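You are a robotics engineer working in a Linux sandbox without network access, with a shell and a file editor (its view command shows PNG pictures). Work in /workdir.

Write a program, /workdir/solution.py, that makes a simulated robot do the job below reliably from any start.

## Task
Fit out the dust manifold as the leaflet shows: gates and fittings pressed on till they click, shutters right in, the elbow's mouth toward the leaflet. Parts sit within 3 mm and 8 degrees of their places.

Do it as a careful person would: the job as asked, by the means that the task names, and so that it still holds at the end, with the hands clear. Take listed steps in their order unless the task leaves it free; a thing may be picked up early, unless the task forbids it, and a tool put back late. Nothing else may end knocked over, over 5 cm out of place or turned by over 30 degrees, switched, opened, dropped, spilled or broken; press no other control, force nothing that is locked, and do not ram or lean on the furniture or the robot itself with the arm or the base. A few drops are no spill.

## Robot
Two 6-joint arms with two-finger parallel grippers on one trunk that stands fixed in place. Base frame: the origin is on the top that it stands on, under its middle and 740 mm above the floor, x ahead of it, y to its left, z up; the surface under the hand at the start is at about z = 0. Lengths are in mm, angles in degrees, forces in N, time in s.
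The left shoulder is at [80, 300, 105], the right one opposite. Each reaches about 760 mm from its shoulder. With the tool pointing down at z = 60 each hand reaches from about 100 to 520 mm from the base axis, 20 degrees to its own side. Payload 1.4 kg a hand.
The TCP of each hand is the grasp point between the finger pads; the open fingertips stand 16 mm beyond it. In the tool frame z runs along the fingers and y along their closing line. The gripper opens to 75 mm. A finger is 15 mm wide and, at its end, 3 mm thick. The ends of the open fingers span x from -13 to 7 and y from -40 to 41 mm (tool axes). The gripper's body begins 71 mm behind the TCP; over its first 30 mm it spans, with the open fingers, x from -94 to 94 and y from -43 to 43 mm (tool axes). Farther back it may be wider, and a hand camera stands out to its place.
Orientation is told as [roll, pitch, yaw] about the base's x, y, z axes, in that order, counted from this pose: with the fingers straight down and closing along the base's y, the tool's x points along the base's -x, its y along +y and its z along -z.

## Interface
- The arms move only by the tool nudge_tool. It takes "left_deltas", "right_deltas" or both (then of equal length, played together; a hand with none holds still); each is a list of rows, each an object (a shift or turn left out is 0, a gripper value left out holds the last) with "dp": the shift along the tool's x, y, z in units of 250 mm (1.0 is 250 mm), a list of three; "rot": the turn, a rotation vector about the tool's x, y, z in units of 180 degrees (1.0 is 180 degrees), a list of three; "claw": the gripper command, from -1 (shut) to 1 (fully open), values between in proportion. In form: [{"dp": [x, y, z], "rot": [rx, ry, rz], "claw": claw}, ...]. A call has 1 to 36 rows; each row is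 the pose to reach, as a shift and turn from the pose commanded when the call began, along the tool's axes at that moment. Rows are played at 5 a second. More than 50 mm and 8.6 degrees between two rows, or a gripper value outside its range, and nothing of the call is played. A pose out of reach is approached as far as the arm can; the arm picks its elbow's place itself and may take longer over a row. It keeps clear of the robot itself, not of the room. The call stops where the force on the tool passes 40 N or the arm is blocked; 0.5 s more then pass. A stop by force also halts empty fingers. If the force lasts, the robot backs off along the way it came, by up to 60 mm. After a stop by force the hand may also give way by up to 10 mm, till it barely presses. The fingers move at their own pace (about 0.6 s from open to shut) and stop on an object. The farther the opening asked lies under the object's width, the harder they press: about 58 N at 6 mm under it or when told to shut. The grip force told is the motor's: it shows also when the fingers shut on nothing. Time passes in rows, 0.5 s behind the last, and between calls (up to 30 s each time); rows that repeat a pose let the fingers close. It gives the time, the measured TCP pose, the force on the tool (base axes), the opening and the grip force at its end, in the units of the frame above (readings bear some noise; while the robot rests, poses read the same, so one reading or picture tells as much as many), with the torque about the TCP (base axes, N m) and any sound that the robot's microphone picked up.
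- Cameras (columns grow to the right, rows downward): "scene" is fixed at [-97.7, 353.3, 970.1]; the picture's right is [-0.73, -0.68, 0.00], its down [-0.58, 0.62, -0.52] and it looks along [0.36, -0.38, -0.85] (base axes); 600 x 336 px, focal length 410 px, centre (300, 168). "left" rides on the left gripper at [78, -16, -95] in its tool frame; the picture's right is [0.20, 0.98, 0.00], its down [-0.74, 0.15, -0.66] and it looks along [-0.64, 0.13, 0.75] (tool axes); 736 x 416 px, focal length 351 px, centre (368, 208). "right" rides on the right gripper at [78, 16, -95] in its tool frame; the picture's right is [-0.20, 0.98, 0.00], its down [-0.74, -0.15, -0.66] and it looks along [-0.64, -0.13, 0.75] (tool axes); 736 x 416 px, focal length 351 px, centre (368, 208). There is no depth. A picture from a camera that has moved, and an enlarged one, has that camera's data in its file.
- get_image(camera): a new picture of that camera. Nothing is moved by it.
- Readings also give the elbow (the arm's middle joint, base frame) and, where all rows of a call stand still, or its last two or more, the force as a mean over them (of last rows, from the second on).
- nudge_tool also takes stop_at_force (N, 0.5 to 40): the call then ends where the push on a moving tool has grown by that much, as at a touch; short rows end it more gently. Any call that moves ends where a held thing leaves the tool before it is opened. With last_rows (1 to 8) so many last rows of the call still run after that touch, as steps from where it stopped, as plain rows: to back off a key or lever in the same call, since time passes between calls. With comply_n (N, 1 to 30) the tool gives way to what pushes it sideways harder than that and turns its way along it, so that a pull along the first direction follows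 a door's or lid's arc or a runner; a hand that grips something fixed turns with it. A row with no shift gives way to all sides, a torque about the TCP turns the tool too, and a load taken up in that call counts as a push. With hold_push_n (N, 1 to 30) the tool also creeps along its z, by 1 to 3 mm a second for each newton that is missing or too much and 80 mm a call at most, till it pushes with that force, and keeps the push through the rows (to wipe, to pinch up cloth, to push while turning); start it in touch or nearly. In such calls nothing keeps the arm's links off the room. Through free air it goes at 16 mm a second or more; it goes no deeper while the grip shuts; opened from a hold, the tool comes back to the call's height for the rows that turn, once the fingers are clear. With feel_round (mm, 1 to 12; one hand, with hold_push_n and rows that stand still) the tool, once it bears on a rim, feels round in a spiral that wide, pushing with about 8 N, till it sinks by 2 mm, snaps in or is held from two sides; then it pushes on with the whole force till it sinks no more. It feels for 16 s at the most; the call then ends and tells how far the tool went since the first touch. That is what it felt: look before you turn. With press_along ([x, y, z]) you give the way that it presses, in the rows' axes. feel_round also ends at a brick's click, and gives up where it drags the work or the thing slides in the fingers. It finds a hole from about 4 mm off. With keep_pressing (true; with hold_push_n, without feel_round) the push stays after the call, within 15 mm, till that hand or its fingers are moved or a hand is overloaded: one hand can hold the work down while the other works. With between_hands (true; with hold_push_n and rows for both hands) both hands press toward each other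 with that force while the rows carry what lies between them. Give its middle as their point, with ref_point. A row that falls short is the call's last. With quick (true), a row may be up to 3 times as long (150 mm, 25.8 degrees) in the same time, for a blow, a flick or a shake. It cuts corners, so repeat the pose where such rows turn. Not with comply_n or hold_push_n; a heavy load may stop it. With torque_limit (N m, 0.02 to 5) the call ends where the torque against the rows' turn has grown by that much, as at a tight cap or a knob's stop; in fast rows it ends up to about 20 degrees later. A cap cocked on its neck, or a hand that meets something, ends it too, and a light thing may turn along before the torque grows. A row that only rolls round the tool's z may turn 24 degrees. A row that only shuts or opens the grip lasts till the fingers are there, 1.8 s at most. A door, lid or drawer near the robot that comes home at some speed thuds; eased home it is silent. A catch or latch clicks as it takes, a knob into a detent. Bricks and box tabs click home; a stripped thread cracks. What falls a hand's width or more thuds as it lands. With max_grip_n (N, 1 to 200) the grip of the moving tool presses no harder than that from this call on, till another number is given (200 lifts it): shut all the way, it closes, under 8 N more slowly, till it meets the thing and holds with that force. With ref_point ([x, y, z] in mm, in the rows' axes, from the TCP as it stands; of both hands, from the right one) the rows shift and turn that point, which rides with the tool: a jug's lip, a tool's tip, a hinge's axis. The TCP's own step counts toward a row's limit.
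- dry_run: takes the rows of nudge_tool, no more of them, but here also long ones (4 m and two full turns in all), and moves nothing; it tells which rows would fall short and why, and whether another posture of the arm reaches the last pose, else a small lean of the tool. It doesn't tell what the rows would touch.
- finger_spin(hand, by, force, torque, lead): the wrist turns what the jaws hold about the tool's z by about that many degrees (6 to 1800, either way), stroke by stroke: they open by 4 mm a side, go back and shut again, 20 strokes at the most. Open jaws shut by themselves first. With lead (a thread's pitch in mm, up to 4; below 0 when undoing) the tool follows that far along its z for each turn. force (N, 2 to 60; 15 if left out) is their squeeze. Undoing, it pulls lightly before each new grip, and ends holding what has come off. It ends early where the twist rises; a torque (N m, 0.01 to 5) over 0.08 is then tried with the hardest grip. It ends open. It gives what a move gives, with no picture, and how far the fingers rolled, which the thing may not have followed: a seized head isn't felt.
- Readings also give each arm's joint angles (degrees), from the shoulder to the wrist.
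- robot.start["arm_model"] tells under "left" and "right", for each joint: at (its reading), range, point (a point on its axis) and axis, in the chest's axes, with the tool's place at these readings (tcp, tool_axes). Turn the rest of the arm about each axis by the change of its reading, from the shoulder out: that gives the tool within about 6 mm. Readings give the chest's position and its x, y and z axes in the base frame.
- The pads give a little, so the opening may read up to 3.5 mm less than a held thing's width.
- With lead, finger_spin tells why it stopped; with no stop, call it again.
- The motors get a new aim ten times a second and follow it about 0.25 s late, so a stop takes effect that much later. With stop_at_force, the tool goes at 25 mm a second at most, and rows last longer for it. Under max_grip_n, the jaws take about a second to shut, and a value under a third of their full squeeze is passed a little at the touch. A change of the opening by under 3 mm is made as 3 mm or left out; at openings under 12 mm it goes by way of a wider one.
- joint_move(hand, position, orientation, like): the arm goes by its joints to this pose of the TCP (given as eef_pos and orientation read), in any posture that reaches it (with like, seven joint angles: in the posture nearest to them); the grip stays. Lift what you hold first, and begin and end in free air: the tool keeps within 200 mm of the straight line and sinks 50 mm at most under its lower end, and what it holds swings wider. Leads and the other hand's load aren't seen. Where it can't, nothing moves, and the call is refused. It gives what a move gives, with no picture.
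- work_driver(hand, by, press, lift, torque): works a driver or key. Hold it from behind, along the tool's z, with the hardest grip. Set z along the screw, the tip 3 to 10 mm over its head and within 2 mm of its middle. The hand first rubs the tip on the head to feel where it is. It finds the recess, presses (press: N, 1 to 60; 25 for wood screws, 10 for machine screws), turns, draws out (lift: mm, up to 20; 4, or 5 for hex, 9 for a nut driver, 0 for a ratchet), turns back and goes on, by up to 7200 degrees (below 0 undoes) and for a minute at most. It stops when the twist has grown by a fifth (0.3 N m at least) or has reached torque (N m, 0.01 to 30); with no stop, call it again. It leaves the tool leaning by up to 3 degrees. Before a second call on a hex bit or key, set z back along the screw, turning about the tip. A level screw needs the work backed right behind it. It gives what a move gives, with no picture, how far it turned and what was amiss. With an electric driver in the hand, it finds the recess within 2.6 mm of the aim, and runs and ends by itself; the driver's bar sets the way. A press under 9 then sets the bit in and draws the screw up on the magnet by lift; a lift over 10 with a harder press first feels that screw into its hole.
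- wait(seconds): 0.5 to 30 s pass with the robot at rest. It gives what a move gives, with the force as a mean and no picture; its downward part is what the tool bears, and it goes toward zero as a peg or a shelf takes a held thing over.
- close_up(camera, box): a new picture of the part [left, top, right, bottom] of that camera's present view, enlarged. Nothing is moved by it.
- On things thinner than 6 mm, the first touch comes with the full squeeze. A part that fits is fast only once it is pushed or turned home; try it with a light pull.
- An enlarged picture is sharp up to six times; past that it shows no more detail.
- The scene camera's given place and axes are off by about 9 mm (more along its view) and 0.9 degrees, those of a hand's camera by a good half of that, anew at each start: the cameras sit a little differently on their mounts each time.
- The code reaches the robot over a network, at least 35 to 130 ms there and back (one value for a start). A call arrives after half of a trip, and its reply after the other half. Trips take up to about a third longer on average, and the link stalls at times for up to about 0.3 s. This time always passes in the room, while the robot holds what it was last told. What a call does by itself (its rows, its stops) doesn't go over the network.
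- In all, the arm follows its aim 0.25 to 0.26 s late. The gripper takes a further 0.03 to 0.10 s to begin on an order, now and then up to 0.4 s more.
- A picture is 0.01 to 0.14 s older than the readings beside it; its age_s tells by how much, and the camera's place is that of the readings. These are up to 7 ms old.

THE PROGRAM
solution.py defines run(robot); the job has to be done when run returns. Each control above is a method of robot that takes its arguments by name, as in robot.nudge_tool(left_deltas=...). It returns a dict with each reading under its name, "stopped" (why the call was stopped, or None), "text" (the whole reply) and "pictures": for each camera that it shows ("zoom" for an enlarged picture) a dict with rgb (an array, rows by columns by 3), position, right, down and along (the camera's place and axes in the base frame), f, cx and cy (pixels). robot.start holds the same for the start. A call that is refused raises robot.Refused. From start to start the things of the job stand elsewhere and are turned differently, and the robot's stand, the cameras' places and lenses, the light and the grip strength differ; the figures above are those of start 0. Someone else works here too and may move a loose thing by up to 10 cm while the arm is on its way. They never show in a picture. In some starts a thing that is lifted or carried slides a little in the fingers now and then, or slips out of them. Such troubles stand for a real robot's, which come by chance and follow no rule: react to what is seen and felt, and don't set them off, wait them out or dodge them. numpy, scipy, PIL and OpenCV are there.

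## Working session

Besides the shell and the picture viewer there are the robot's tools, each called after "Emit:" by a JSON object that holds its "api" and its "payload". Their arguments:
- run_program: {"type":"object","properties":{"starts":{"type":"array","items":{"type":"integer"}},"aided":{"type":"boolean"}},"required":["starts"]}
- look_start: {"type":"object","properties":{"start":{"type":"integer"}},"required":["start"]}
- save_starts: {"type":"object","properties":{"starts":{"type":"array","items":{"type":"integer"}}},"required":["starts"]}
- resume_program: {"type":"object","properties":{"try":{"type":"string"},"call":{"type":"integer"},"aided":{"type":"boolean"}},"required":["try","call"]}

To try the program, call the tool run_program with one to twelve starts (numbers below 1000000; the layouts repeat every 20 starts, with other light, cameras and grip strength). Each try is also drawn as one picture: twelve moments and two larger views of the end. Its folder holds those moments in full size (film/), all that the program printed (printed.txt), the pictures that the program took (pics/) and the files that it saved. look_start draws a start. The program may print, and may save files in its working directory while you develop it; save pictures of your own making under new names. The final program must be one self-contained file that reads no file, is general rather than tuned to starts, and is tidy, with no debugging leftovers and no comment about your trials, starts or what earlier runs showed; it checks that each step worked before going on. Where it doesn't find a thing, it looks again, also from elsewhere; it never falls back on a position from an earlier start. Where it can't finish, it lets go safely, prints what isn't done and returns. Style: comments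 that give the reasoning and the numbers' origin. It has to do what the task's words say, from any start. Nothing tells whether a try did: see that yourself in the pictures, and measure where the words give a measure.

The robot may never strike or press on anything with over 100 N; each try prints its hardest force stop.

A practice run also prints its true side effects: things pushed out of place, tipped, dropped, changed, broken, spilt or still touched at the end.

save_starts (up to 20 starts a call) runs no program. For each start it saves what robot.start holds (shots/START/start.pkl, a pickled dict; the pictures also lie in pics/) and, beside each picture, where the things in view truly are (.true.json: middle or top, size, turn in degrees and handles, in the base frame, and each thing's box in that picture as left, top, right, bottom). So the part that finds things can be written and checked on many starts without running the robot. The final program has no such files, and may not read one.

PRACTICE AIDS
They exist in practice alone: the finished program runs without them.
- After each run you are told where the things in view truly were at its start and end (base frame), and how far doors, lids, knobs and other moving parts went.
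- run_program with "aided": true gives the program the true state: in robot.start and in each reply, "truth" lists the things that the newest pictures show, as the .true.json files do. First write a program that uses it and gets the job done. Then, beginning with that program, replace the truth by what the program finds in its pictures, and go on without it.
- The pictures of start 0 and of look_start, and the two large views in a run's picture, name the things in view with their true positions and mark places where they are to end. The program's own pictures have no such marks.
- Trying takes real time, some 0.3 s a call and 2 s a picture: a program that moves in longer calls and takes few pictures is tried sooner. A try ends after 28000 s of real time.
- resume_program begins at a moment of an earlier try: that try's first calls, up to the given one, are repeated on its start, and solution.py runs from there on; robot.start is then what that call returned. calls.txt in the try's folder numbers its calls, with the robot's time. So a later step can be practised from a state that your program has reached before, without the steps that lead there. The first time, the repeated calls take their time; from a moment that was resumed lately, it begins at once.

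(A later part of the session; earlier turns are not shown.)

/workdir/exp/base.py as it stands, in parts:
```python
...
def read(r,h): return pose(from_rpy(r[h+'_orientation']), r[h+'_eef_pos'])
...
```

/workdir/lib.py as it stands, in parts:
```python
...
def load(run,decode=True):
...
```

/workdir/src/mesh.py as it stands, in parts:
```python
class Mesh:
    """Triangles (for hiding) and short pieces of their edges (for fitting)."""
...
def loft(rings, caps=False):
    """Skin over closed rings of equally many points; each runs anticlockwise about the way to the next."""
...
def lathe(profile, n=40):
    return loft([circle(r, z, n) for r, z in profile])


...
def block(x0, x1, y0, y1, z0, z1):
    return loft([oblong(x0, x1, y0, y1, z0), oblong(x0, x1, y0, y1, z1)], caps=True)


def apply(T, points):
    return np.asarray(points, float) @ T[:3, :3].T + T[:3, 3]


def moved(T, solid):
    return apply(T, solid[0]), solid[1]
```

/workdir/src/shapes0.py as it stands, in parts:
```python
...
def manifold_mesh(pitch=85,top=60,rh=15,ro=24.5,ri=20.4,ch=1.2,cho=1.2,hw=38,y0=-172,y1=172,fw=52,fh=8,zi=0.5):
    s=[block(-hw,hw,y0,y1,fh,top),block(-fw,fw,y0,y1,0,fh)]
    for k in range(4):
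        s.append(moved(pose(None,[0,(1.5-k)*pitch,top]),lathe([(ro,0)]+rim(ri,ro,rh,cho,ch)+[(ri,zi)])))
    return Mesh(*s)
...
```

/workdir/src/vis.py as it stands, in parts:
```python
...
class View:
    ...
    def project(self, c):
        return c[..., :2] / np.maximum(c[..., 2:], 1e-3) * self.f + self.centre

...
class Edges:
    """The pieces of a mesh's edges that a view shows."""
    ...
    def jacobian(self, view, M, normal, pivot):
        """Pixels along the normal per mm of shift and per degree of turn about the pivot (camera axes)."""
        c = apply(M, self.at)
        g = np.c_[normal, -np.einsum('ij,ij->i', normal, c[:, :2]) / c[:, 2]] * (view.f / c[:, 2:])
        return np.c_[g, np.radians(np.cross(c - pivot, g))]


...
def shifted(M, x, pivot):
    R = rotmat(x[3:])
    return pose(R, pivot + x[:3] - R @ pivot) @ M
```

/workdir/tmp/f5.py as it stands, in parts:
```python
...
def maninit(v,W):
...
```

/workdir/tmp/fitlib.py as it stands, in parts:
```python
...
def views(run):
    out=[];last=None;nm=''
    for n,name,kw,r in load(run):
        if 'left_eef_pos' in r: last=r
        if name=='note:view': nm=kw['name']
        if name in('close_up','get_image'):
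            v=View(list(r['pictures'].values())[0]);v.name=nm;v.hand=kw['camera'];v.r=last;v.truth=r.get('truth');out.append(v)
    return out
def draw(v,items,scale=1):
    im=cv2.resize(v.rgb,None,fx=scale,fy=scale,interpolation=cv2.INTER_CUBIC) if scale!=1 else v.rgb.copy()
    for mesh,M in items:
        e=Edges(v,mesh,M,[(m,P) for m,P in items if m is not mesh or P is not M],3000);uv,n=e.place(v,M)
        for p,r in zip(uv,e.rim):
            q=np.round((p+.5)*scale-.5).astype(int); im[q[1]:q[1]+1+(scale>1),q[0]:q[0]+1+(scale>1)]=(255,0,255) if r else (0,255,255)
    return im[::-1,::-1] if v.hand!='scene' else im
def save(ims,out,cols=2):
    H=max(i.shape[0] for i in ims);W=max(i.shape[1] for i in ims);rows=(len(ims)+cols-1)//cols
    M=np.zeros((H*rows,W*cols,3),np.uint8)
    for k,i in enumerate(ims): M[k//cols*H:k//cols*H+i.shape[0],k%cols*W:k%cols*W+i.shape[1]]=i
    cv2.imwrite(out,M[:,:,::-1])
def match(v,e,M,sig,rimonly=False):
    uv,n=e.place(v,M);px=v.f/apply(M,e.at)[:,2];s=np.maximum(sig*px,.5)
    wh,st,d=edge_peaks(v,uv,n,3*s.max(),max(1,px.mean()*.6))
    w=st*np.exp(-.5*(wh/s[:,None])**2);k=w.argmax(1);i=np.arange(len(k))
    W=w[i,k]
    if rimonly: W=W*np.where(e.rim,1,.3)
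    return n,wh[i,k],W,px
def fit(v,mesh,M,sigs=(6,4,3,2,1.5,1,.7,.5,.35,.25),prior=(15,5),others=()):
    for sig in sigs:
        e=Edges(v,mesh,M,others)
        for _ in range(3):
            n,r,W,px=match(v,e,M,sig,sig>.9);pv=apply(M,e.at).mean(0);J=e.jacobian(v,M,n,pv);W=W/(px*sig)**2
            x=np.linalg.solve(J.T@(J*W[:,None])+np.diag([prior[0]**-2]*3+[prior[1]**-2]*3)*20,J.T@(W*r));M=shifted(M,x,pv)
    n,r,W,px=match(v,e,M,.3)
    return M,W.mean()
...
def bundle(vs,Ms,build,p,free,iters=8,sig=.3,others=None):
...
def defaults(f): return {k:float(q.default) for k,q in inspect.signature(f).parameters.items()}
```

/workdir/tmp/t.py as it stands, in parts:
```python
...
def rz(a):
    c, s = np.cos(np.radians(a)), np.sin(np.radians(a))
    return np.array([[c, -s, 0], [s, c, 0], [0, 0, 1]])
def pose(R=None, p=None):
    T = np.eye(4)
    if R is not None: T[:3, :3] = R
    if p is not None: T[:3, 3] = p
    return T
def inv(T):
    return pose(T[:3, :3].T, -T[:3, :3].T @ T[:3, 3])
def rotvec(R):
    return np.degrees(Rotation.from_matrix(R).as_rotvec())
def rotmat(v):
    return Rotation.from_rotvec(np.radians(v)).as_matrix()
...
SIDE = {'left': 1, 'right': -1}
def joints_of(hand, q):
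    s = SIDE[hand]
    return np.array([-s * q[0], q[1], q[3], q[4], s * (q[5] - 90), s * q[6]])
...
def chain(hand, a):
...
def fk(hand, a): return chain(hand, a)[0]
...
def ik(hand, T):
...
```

```bash
cd /workdir && cat > src/grip0.py <<'EOF'
def finger(side, opening, near):
    far_x = np.array([(-70, -94), (-60, -94), (-52, -74.3), (-40, -54.7), (-25, -39.3), (-10, -24.6), (5, -14.0), (16, -3.7)])
    outer = np.array([(-63, 24.2), (-54.5, 23.6), (-12.1, 7.1), (16, 2.7)] if near else [(-60.5, 21.8), (-47.9, 20.8), (-12.1, 7.1), (16, 2.7)])
    rings = []
    for z in sorted(set(outer[:, 0]) | set(far_x[2:, 0])):
        x0, x1 = np.interp(z, *far_x.T), np.interp(z, [-60, 16], [9.3, 7])
        y0, y1 = np.interp(z, [-52, -10], [3.7, 0]), np.interp(z, *outer.T)
        back = min(y1, y0 + np.interp(z, [-60, -50, 16], [21, 9, 2]))
        ring = np.array([(x0, y0, z), (x1, y0, z), (x1, y1, z), (x0, back, z)]) + [0, opening / 2, 0]
        rings.append(ring if side > 0 else (ring * [1, -1, 1])[::-1])
    return loft(rings, caps=True)
def finger_mesh(h, o):
    return Mesh(finger(-SIDE[h], o, True), finger(SIDE[h], o, False))
def blind(v, h, o, K):
    """K: camera in tool frame"""
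    M = inv(K); s = SIDE[h]
    y = sorted((s * (o / 2 - 37), s * (o / 2 + 26)))
    solids = [finger(-s, o, True), finger(s, o, False), block(-94, 11, y[0], y[1], -72, -60), block(-90, 4, -46, 46, -100, -68)]
    m = np.zeros(v.rgb.shape[:2], np.uint8)
    for c, f in solids:
        uv = v.project(apply(M, c))
        for t in f: cv2.fillConvexPoly(m, np.round(uv[list(t)]).astype(np.int32), 1)
    k = 2 * int(round(3 * v.f / 351)) + 1
    v.blind = cv2.dilate(m, cv2.getStructuringElement(cv2.MORPH_ELLIPSE, (k, k)))
EOF
cat > tmp/c1.py <<'EOF'
__name__='x'
exec(open('/workdir/tmp/f5.py').read());exec(open('/workdir/src/grip0.py').read())
_,FM=pickle.load(open('tmp/fing.pkl','rb'));K={'left':inv(FM[0]),'right':inv(FM[1])}
V=[v for v in views('008') if v.name=='man']
W=pose(None,[431,-88,0])
def rings(pitch=89,rh=15,ro=24.5,ri=19.7,ch=1.2,cho=1.2,zi=.5):
    return Mesh(*[moved(pose(None,[0,(1.5-k)*pitch,60]),lathe([(ro,0)]+rim(ri,ro,rh,cho,ch)+[(ri,zi)])) for k in range(4)])
q=defaults(manifold_mesh);q.update(pitch=89,ri=19.7,hw=40,y0=-178,y1=178,fw=55,top=60)
m=manifold_mesh(**q);Ms=[];rng=np.random.default_rng(0);S=[]
for v in V:
    blind(v,v.hand,0,K[v.hand]);v.T=read(v.r,v.hand)@K[v.hand]
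    M=maninit(v,W)
    M,s=max([fit(v,m,shifted(M,rng.normal(size=6)*[2,2,4,1,1,1]*(i>0),M[:3,3]),(3,2,1.5,1,.7,.5,.35)) for i in range(3)],key=lambda t:t[1])
    Ms.append(M);S.append(s);D=v.T@M;print(v.hand,round(s,2),D[:3,3],Rotation.from_matrix(D[:3,:3]).as_euler('xyz',degrees=True))
pickle.dump((Ms,S),open('tmp/c1.pkl','wb'))
EOF
time python tmp/c1.py
```

```text
left 0.38 [ 409.45 -103.     -9.32] [ 0.23  1.88 -1.33]
left 0.25 [ 413.55 -100.68   -0.58] [1.33 0.44 1.09]
left 0.38 [ 411.37 -103.7     0.48] [-1.41  0.96 -1.58]
left 0.39 [411.62 -98.95  -6.2 ] [-0.09  0.79 -1.59]
left 0.38 [410.43 -98.06  -6.04] [ 0.03  0.86 -1.59]
left 0.41 [414.   -96.71  -6.77] [-0.01  0.71 -1.33]
left 0.3 [402.18 -99.02  -0.58] [0.11 1.79 0.07]
left 0.41 [413.04 -93.73   1.15] [ 0.99  2.53 -1.61]
left 0.36 [ 412.93 -105.48   -0.94] [-1.49  0.58 -1.93]
left 0.39 [413.42 -92.79   3.22] [-0.05  2.01 -1.95]
left 0.39 [412.8  -93.14   4.46] [-0.4   2.24 -2.06]
left 0.4 [416.02 -91.08   3.45] [-0.11  2.25 -1.46]
left 0.4 [ 414.21 -104.15    7.48] [-1.74 -0.01 -1.04]
left 0.4 [ 413.26 -106.97    7.59] [-1.87 -0.27 -1.53]
left 0.39 [ 410.37 -106.56    3.72] [-1.4  -0.02 -1.9 ]
left 0.39 [ 409.37 -106.74   -0.49] [-1.31  0.74 -2.22]
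left 0.38 [ 408.91 -107.25   -0.32] [-1.39  0.81 -2.23]
left 0.38 [ 412.63 -104.31   -1.68] [-1.25  0.78 -1.82]
left 0.38 [413.36 -91.2    4.96] [-0.84  1.6  -1.46]
left 0.4 [ 421.25 -101.45  -13.59] [-1.15  0.47 -1.92]
left 0.38 [ 418.06 -102.46   -4.21] [-0.94  0.18 -2.  ]
left 0.26 [415.08 -95.37   3.88] [-0.15 -1.01 -1.93]
left 0.28 [ 413.06 -100.4     3.08] [-0.74 -0.94 -2.04]
left 0.25 [ 417.89 -100.92   -0.62] [-0.97 -0.61 -2.14]
left 0.29 [ 406.65 -103.41    0.46] [0.85 1.93 0.45]
left 0.31 [ 413.09 -100.11  -16.53] [-0.22  3.3  -2.47]
left 0.45 [418.59 -99.91  -4.01] [-0.76  1.11 -1.8 ]
left 0.44 [414.97 -97.4   -2.77] [-0.31  1.56 -1.56]
left 0.45 [414.95 -97.82  -2.46] [-0.51  1.63 -1.5 ]
left 0.44 [417.96 -95.84  -3.28] [-0.45  1.49 -1.06]
left 0.42 [ 416.81 -102.07   -0.71] [-1.3   1.19 -1.36]
left 0.37 [414.04 -92.95   2.38] [-0.45  2.08 -1.22]
left 0.41 [ 414.87 -100.7    -3.53] [-0.62  1.3  -1.65]
left 0.26 [403.47 -97.89   2.74] [-0.87  1.58 -1.04]
left 0.29 [ 415.39 -112.58   -9.75] [-2.76  0.57 -3.67]
left 0.25 [407.52 -97.61   0.12] [-1.23  1.5  -2.33]
left 0.42 [ 416.23 -101.53   -1.99] [-1.25  1.26 -1.4 ]
left 0.35 [ 410.8  -106.33    2.88] [-0.51  0.82 -1.01]
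right 0.37 [417.65 -94.17  -0.31] [ 2.59 -0.03 -2.48]
right 0.39 [418.07 -93.11  -1.43] [ 2.86 -0.65 -2.42]
right 0.28 [ 422.09 -100.64    6.24] [ 1.13 -1.12 -3.36]
right 0.36 [ 425.65 -104.47    4.16] [ 1.53  0.42 -2.24]
right 0.27 [428.65 -99.16   1.13] [ 1.93 -0.12 -0.91]
right 0.35 [ 424.02 -101.41    4.13] [ 1.52  0.79 -1.73]
right 0.36 [417.44 -92.82  -0.74] [ 3.27 -0.51 -2.2 ]
right 0.37 [415.23 -94.63   0.7 ] [ 1.96  0.94 -2.74]
right 0.16 [436.97 -65.14 -12.54] [ 2.15 -1.75  2.79]
right 0.4 [ 417.75 -100.82   -0.6 ] [ 1.1   1.16 -2.27]
right 0.4 [ 417.74 -101.38   -0.3 ] [ 0.96  1.01 -2.22]
right 0.4 [416.97 -97.91  -0.39] [ 1.21  1.04 -1.79]
right 0.39 [ 419.32 -101.76    1.43] [ 1.42  1.13 -2.27]
right 0.26 [416.82 -99.08   3.59] [ 0.68  0.77 -3.17]
right 0.34 [416.98 -96.15   1.32] [ 2.34  0.44 -2.35]
right 0.32 [420.86 -92.83  -1.35] [ 3.    0.17 -1.79]
right 0.33 [421.29 -95.69  -1.41] [ 2.53  0.19 -2.1 ]
right 0.32 [420.63 -91.55  -0.88] [ 2.87  0.03 -1.33]
right 0.34 [417.34 -92.74   2.34] [ 3.3   0.25 -1.75]
right 0.36 [424.82 -98.72   3.04] [ 2.23 -0.46 -2.84]
right 0.36 [ 424.82 -100.11    4.11] [ 1.92  0.5  -2.66]
right 0.39 [420.39 -96.13   3.58] [ 2.33  0.23 -2.31]
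right 0.4 [421.72 -99.62   2.51] [ 2.19  0.14 -2.58]
right 0.4 [420.87 -95.9    2.85] [ 2.44 -0.   -1.91]
right 0.25 [ 420.94 -102.6     4.92] [ 0.98  0.24 -3.64]
right 0.27 [422.81 -94.1    1.4 ] [ 1.84 -0.76 -1.15]
right 0.34 [415.23 -92.21  -2.11] [ 2.66 -0.62 -2.61]
right 0.35 [ 416.08 -101.15    5.17] [ 0.66  1.14 -2.78]
right 0.36 [ 416.69 -104.01    5.76] [ 0.3   1.16 -3.07]
right 0.36 [ 415.52 -100.68    5.96] [ 0.35  0.97 -2.54]
right 0.3 [411.34 -90.66  -1.78] [ 2.97  1.3  -3.22]
right 0.36 [ 426.58 -105.29    0.79] [ 1.25  0.72 -2.33]
right 0.35 [417.7  -91.76  -3.47] [ 3.85 -0.61 -1.65]
right 0.36 [ 425.7  -106.95    7.36] [-1.24 -0.71 -3.12]
right 0.22 [ 424.88 -111.16  -10.04] [-5.89  0.44 -3.11]
right 0.17 [ 420.64 -104.75   -3.13] [-3.33  0.88 -1.36]
right 0.32 [427.47 -99.63  -0.65] [ 0.49 -1.66 -4.29]
right 0.33 [410.96 -91.63  -4.54] [ 3.75  0.05 -1.66]
real	0m19.827s
user	0m38.212s
sys	0m0.296s
```

```bash
cd /workdir && cat > tmp/c2.py <<'EOF'
__name__='x'
exec(open('/workdir/tmp/f5.py').read());exec(open('/workdir/src/grip0.py').read())
_,FM=pickle.load(open('tmp/fing.pkl','rb'));K={'left':inv(FM[0]),'right':inv(FM[1])}
V=[v for v in views('008') if v.name=='man']
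for v in V: blind(v,v.hand,0,K[v.hand]);v.T=read(v.r,v.hand)@K[v.hand]
Ms,S=pickle.load(open('tmp/c1.pkl','rb'))
def man(pitch=89,rh=15,ro=24.5,ri=19.7,ch=1.2,cho=1.2,zi=.5,hw=40,y0=-178,y1=178,fw=55,d0=52,d1=60,e0=-178,e1=178):
    top=60
    s=[block(-hw,hw,y0,y1,top-d0,top),block(-fw,fw,e0,e1,top-d1,top-d0)]
    for k in range(4): s.append(moved(pose(None,[0,(1.5-k)*pitch,top]),lathe([(ro,0)]+rim(ri,ro,rh,cho,ch)+[(ri,zi)])))
    return Mesh(*s)
if 1:
  I=[i for i in range(len(V)) if S[i]>.34][::2];vs=[V[i] for i in I];M2=[Ms[i] for i in I]
  q=defaults(man)
  for sig in (1.2,.7,.4): q,M2=bundle(vs,M2,man,q,['rh','ro','ri','zi','hw','y0','y1','fw','d0','d1','e0','e1'],sig=sig,iters=6)
  m=man(**q);print([round(fit(v,m,M,(.35,))[1],2) for v,M in zip(vs,M2)])
  pickle.dump((q,I,M2),open('tmp/c2.pkl','wb'))
  save([draw(vs[j],[(m,M2[j])],1.35) for j in (0,10,15,len(vs)-3)],'tmp/m.png',2)
EOF
time python tmp/c2.py
```

```text
rh=15.72(0.03) ro=24.32(0.02) ri=19.33(0.02) zi=1.67(0.07) hw=41.50(0.03) y0=-182.39(0.13) y1=182.82(0.10) fw=57.62(0.05) d0=45.91(0.09) d1=52.94(0.16) e0=-180.71(0.33) e1=181.33(0.18)
rh=15.56(0.02) ro=24.41(0.01) ri=19.32(0.01) zi=1.61(0.05) hw=41.50(0.02) y0=-182.55(0.08) y1=182.86(0.06) fw=57.70(0.03) d0=46.16(0.05) d1=54.10(0.10) e0=-182.14(0.19) e1=182.31(0.10)
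rh=15.61(0.01) ro=24.39(0.01) ri=19.43(0.01) zi=1.78(0.03) hw=41.52(0.01) y0=-182.64(0.05) y1=182.92(0.04) fw=57.76(0.02) d0=46.27(0.03) d1=54.72(0.06) e0=-182.35(0.11) e1=182.67(0.06)
[np.float64(0.43), np.float64(0.46), np.float64(0.46), np.float64(0.46), np.float64(0.47), np.float64(0.45), np.float64(0.45), np.float64(0.45), np.float64(0.46), np.float64(0.43), np.float64(0.41), np.float64(0.41), np.float64(0.46), np.float64(0.44), np.float64(0.39), np.float64(0.41), np.float64(0.44), np.float64(0.4), np.float64(0.4), np.float64(0.39), np.float64(0.42), np.float64(0.46), np.float64(0.44), np.float64(0.44), np.float64(0.44), np.float64(0.42)]
real	0m32.703s
user	0m49.835s
sys	0m0.328s
```

View /workdir/tmp/m.png

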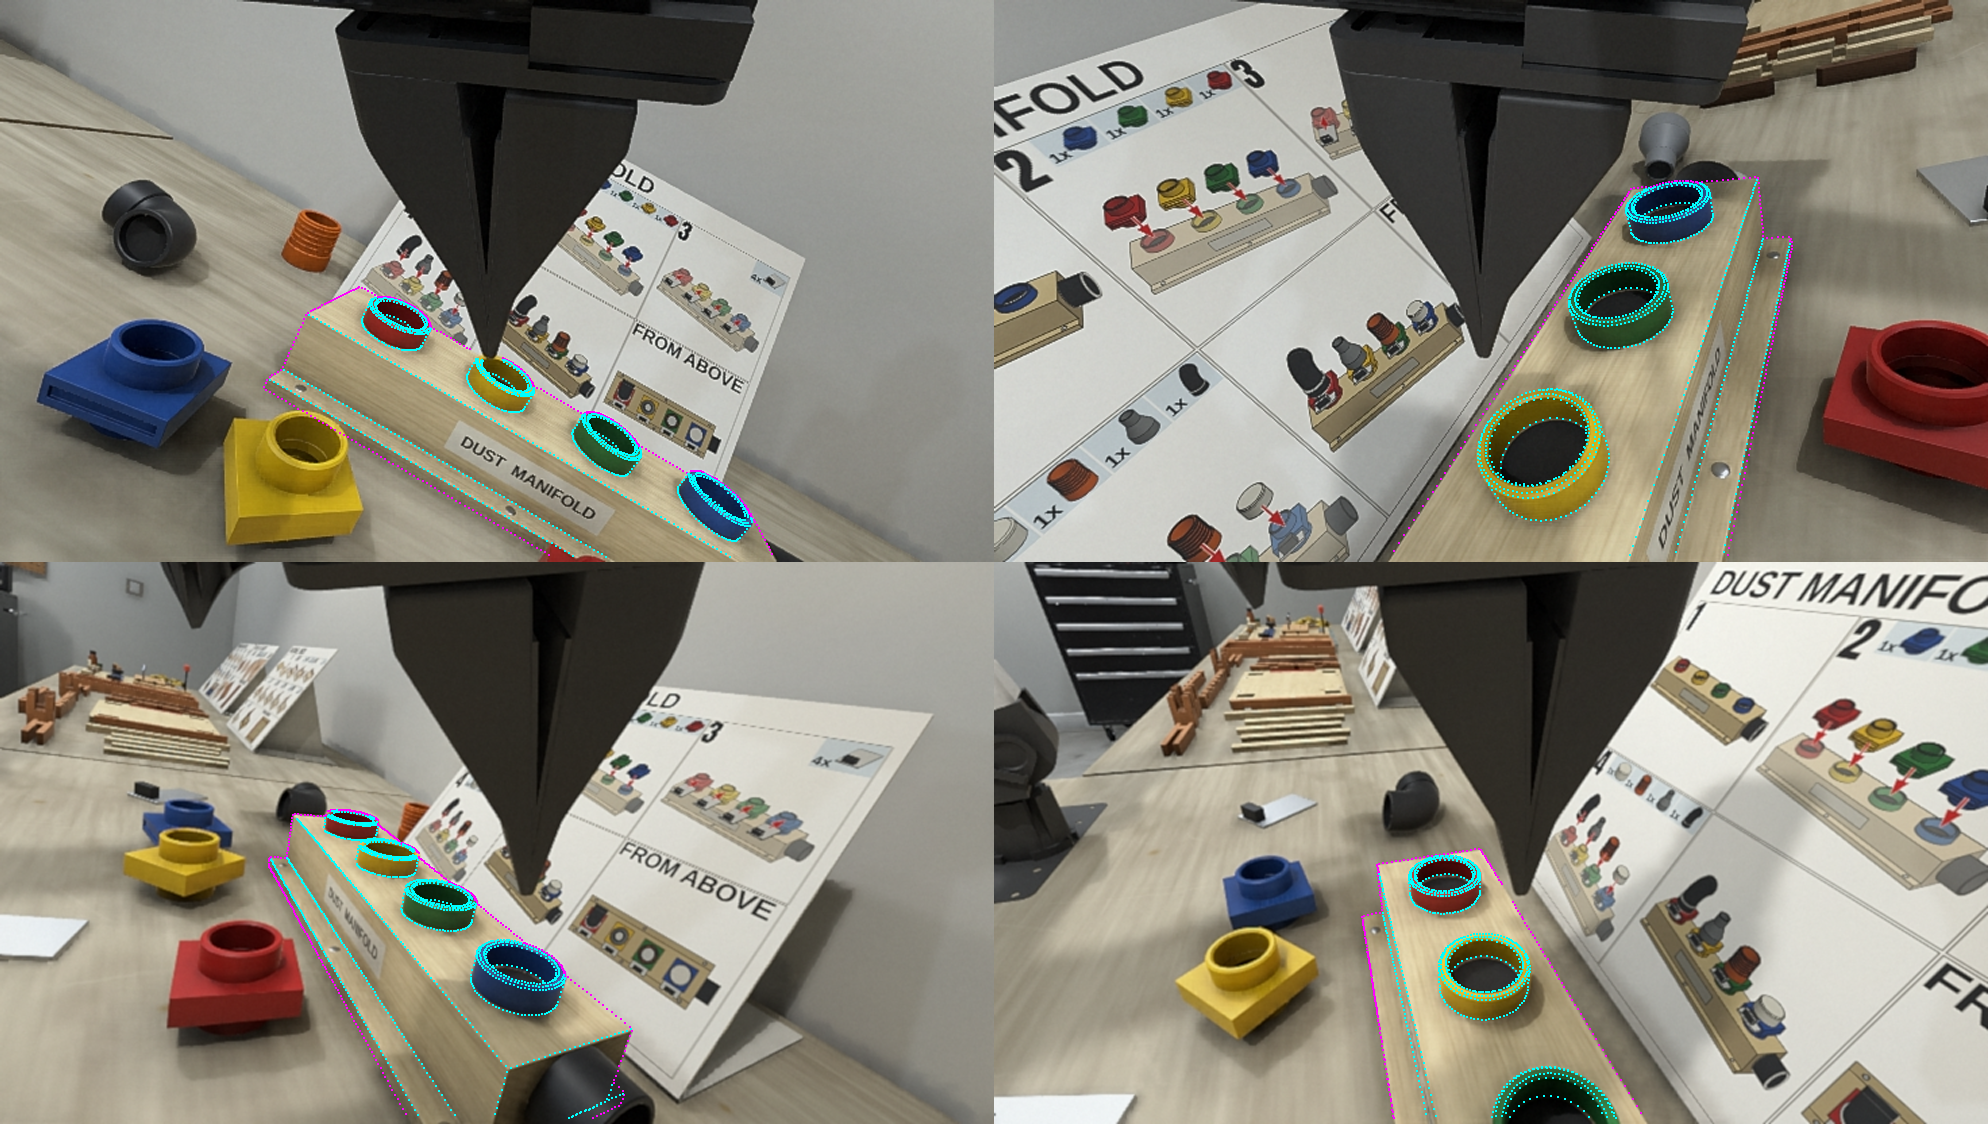

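```bash
cd /workdir && cat > tmp/c3.py <<'EOF'
exec(open('/workdir/tmp/c2.py').read().split('if 1:')[0])
q,I,M2=pickle.load(open('tmp/c2.pkl','rb'));q.update(y0=-182.8,y1=182.8,e0=-182.8,e1=182.8,d1=54.5);m=man(**q)
cmds=[kw['C'] for n,name,kw,r in load('008',False) if name=='note:cmd']
rng=np.random.default_rng(0);out=[]
for v,M,C in zip(V,Ms,cmds):
    M,s=max([fit(v,m,shifted(M,rng.normal(size=6)*[2,2,4,1,1,1]*(i>0),M[:3,3]),(3,2,1.5,1,.7,.5,.35,.35)) for i in range(5)],key=lambda t:t[1])
    e=Edges(v,m,M,(),1000);n,r,W,px=match(v,e,M,.4);J=e.jacobian(v,M,n,np.zeros(3));H=J.T@(J*W[:,None])
    out.append(dict(h=v.hand,q=joints_of(v.hand,v.r[v.hand+'_joint angles']),qc=ik(v.hand,C),T=read(v.r,v.hand),M=M,s=s,H=H,F=v.r[v.hand+'_wrist_force'],tq=v.r[v.hand+'_ft_torque']))
print(np.array([o['s'] for o in out]))
pickle.dump(out,open('tmp/c3.pkl','wb'))
EOF
python tmp/c3.py; cat > tmp/c4.py <<'EOF'
exec(open('/workdir/tmp/fitlib.py').read())
from scipy.optimize import least_squares
O=[o for o in pickle.load(open('tmp/c3.pkl','rb')) if o['s']>.36]
_,FM=pickle.load(open('tmp/fing.pkl','rb'));K={'left':inv(FM[0]),'right':inv(FM[1])}
def grav(h,q):
    T,pts,ax=chain(h,q)
    ms=[(1.2,(pts[1]+pts[2])/2),(1.0,(pts[2]+pts[3])/2),(.45,pts[3]),(.4,pts[4]),(.75,apply(T,[-40,0,-100]))];first=[1,2,3,4,5]
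    return np.array([sum(np.cross(p-pts[j],[0,0,-9.81*m])@ax[j] for (m,p),f in zip(ms,first) if f>=j)/1000 for j in range(6)])
for o in O:
    o['q']=ik(o['h'],o['T']);o['g']=grav(o['h'],o['q']);o['d']=o['qc']-o['q']
def solve(use):
    def res(x,raw=False):
        W=pose(rz(x[2]),[x[0],x[1],x[3]]);r=[]
        for o in O:
            p=x[5:35] if o['h']=='left' else x[35:65]
            q=o['q']+p[:6]+('g' in use)*p[6:12]*o['g']+('b' in use)*p[12:18]*o['d']+('s' in use)*p[24:30]*(o['q']-[0,20,90,60,0,0])/100
            C=fk(o['h'],q)@pose(None,p[18:21])@K[o['h']]@pose(rotmat(p[21:24]))
            M=o['M'].copy();M[:3,3]*=x[4];P=inv(C)@W
            pv=apply(M,[0,0,60]);d=np.r_[apply(P,[0,0,60])-pv,rotvec(P[:3,:3]@M[:3,:3].T)]
            r.append(d if raw else d*[1,1,1,4,4,4])
        if raw: return np.array(r)
        pr=np.r_[np.full(6,4),np.full(6,3),np.full(6,1),np.full(3,5 if 'm' in use else .3),np.full(3,.5),np.full(6,3)]
        return np.r_[np.ravel(r),x[5:35]/pr,x[35:65]/pr,x[3]/5]
    s=least_squares(res,np.r_[416,-100,-2,0,1,np.zeros(60)],loss='soft_l1');r=res(s.x,True)
    print(use,'cost',round(s.cost,1),'rms',np.sqrt((r**2).mean(0)),'W',s.x[:4],'scale %.4f'%s.x[4])
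    for p in (s.x[5:35],s.x[35:65]): print('  off',p[:6],'g',p[6:12],'b',p[12:18],'m',p[18:24],'s',p[24:])
    return r
print(len(O));print('grav',np.array([o['g'] for o in O]).mean(0),np.array([o['g'] for o in O]).std(0))
for use in ('','g','b','gb','gbm','gbs'): r=solve(use)
EOF
time python tmp/c4.py
```

```text
[0.44 0.45 0.44 0.38 0.37 0.39 0.44 0.48 0.45 0.47 0.47 0.47 0.45 0.45 0.43 0.44 0.44 0.44 0.46 0.49 0.44 0.45 0.44 0.44 0.46 0.45 0.43 0.41 0.41 0.41 0.44 0.46 0.42
 0.48 0.47 0.46 0.47 0.48 0.39 0.41 0.44 0.43 0.42 0.41 0.44 0.45 0.2  0.41 0.4  0.4  0.44 0.43 0.4  0.3  0.3  0.41 0.4  0.42 0.31 0.46 0.44 0.44 0.42 0.45 0.41 0.44
 0.44 0.44 0.4  0.43 0.45 0.42 0.37 0.27 0.43 0.41]
71
grav [ 0.    6.22  5.57  0.5   0.01 -0.  ] [0.   2.31 0.25 0.19 0.16 0.01]
 cost 172.9 rms [1.22 1.04 1.04 0.26 0.3  0.32] W [ 418.59 -105.68   -0.9    -7.26] scale 1.0117
  off [-1.27  0.62 -0.42 -0.18  1.9   1.37] g [-0. -0.  0.  0. -0. -0.] b [-0.  0. -0. -0.  0.  0.] m [-0.64  0.   -0.18 -0.18 -0.05  0.23] s [ 0. -0.  0. -0. -0. -0.]
  off [-0.59  0.17  0.45  0.77 -0.38  2.25] g [-0. -0. -0.  0. -0. -0.] b [-0.  0. -0. -0.  0.  0.] m [-0.53  0.01 -0.28 -0.19  0.12 -0.64] s [0. 0. 0. 0. 0. 0.]
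g cost 148.8 rms [1.22 0.94 0.89 0.21 0.3  0.3 ] W [ 417.98 -106.76   -1.04   -6.66] scale 1.0149
  off [-1.39  0.51 -1.8  -0.15  1.91  1.32] g [-0.    0.02  0.15  0.71  0.57  0.79] b [ 0. -0. -0. -0. -0. -0.] m [-0.37  0.   -0.01 -0.09 -0.04  0.2 ] s [-0. -0.  0. -0. -0. -0.]
  off [-0.68 -0.25 -0.76  1.21 -0.36  2.15] g [0.   0.04 0.16 0.33 1.21 1.41] b [ 0. -0. -0. -0. -0.  0.] m [-0.1   0.04  0.   -0.26  0.12 -0.72] s [0. 0. 0. 0. 0. 0.]
b cost 115.0 rms [0.72 0.75 0.9  0.24 0.26 0.29] W [ 418.69 -105.86   -0.92   -6.67] scale 1.0120
  off [-1.25  0.69 -0.68 -0.01  1.89  1.35] g [-0. -0. -0. -0.  0. -0.] b [-0.36 -0.07 -0.06 -0.11 -0.11 -0.14] m [-0.66  0.   -0.26 -0.17 -0.05  0.2 ] s [-0.  0. -0.  0. -0. -0.]
  off [-0.61  0.29  0.13  0.99 -0.39  2.26] g [-0. -0.  0.  0. -0. -0.] b [-0.35 -0.1  -0.05 -0.07 -0.13 -0.09] m [-0.22  0.02 -0.34 -0.23  0.07 -0.62] s [0. 0. 0. 0. 0. 0.]
gb cost 97.5 rms [0.71 0.68 0.74 0.2  0.25 0.28] W [ 418.43 -106.64   -1.02   -6.71] scale 1.0144
  off [-1.33  0.58 -1.34 -0.26  1.89  1.25] g [ 0.    0.02  0.07  0.81  0.44 -0.77] b [-0.37 -0.07 -0.03 -0.04 -0.1  -0.12] m [-0.45  0.01 -0.08 -0.1  -0.    0.16] s [-0. -0.  0.  0.  0. -0.]
  off [-0.7  -0.04 -0.51  1.18 -0.36  2.22] g [0.   0.03 0.09 0.3  1.02 0.56] b [-0.34 -0.07 -0.04 -0.05 -0.09 -0.08] m [-0.    0.05 -0.05 -0.25  0.06 -0.67] s [0. 0. 0. 0. 0. 0.]
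gbm cost 94.9 rms [0.69 0.68 0.74 0.2  0.26 0.28] W [ 417.98 -106.87   -1.07   -5.47] scale 1.0140
  off [-1.38  0.56 -1.51 -0.16  1.89  1.13] g [-0.    0.02  0.09  0.7   0.27 -0.88] b [-0.37 -0.06 -0.04 -0.04 -0.1  -0.13] m [-1.06 -0.28 -0.87 -0.05  0.1   0.07] s [-0. -0.  0. -0.  0. -0.]
  off [-0.71 -0.09 -0.6   1.31 -0.36  2.66] g [-0.    0.04  0.1   0.24  0.92  0.62] b [-0.34 -0.07 -0.04 -0.05 -0.09 -0.08] m [-0.29  1.18 -0.76 -0.24 -0.26 -0.33] s [0. 0. 0. 0. 0. 0.]
gbs cost 93.5 rms [0.66 0.67 0.74 0.2  0.25 0.28] W [ 419.42 -105.74   -0.9    -7.66] scale 1.0179
  off [-0.96  0.38 -0.87 -0.3   1.9   1.25] g [ 0.    0.03  0.02  0.94 -0.67  1.22] b [-0.37 -0.07 -0.04 -0.06 -0.1  -0.14] m [-0.22 -0.   -0.06 -0.1  -0.03  0.16] s [ 0.49  0.62  0.85  0.83 -0.63  0.1 ]
  off [-0.62 -0.73 -0.74  1.05 -0.36  2.36] g [0.   0.14 0.11 0.43 0.12 0.25] b [-0.34 -0.07 -0.03 -0.05 -0.09 -0.08] m [ 0.12  0.07 -0.09 -0.24  0.03 -0.6 ] s [-0.09 -1.3   0.32  0.54 -0.71 -0.02]
real	0m44.886s
user	0m54.093s
sys	0m0.036s
```

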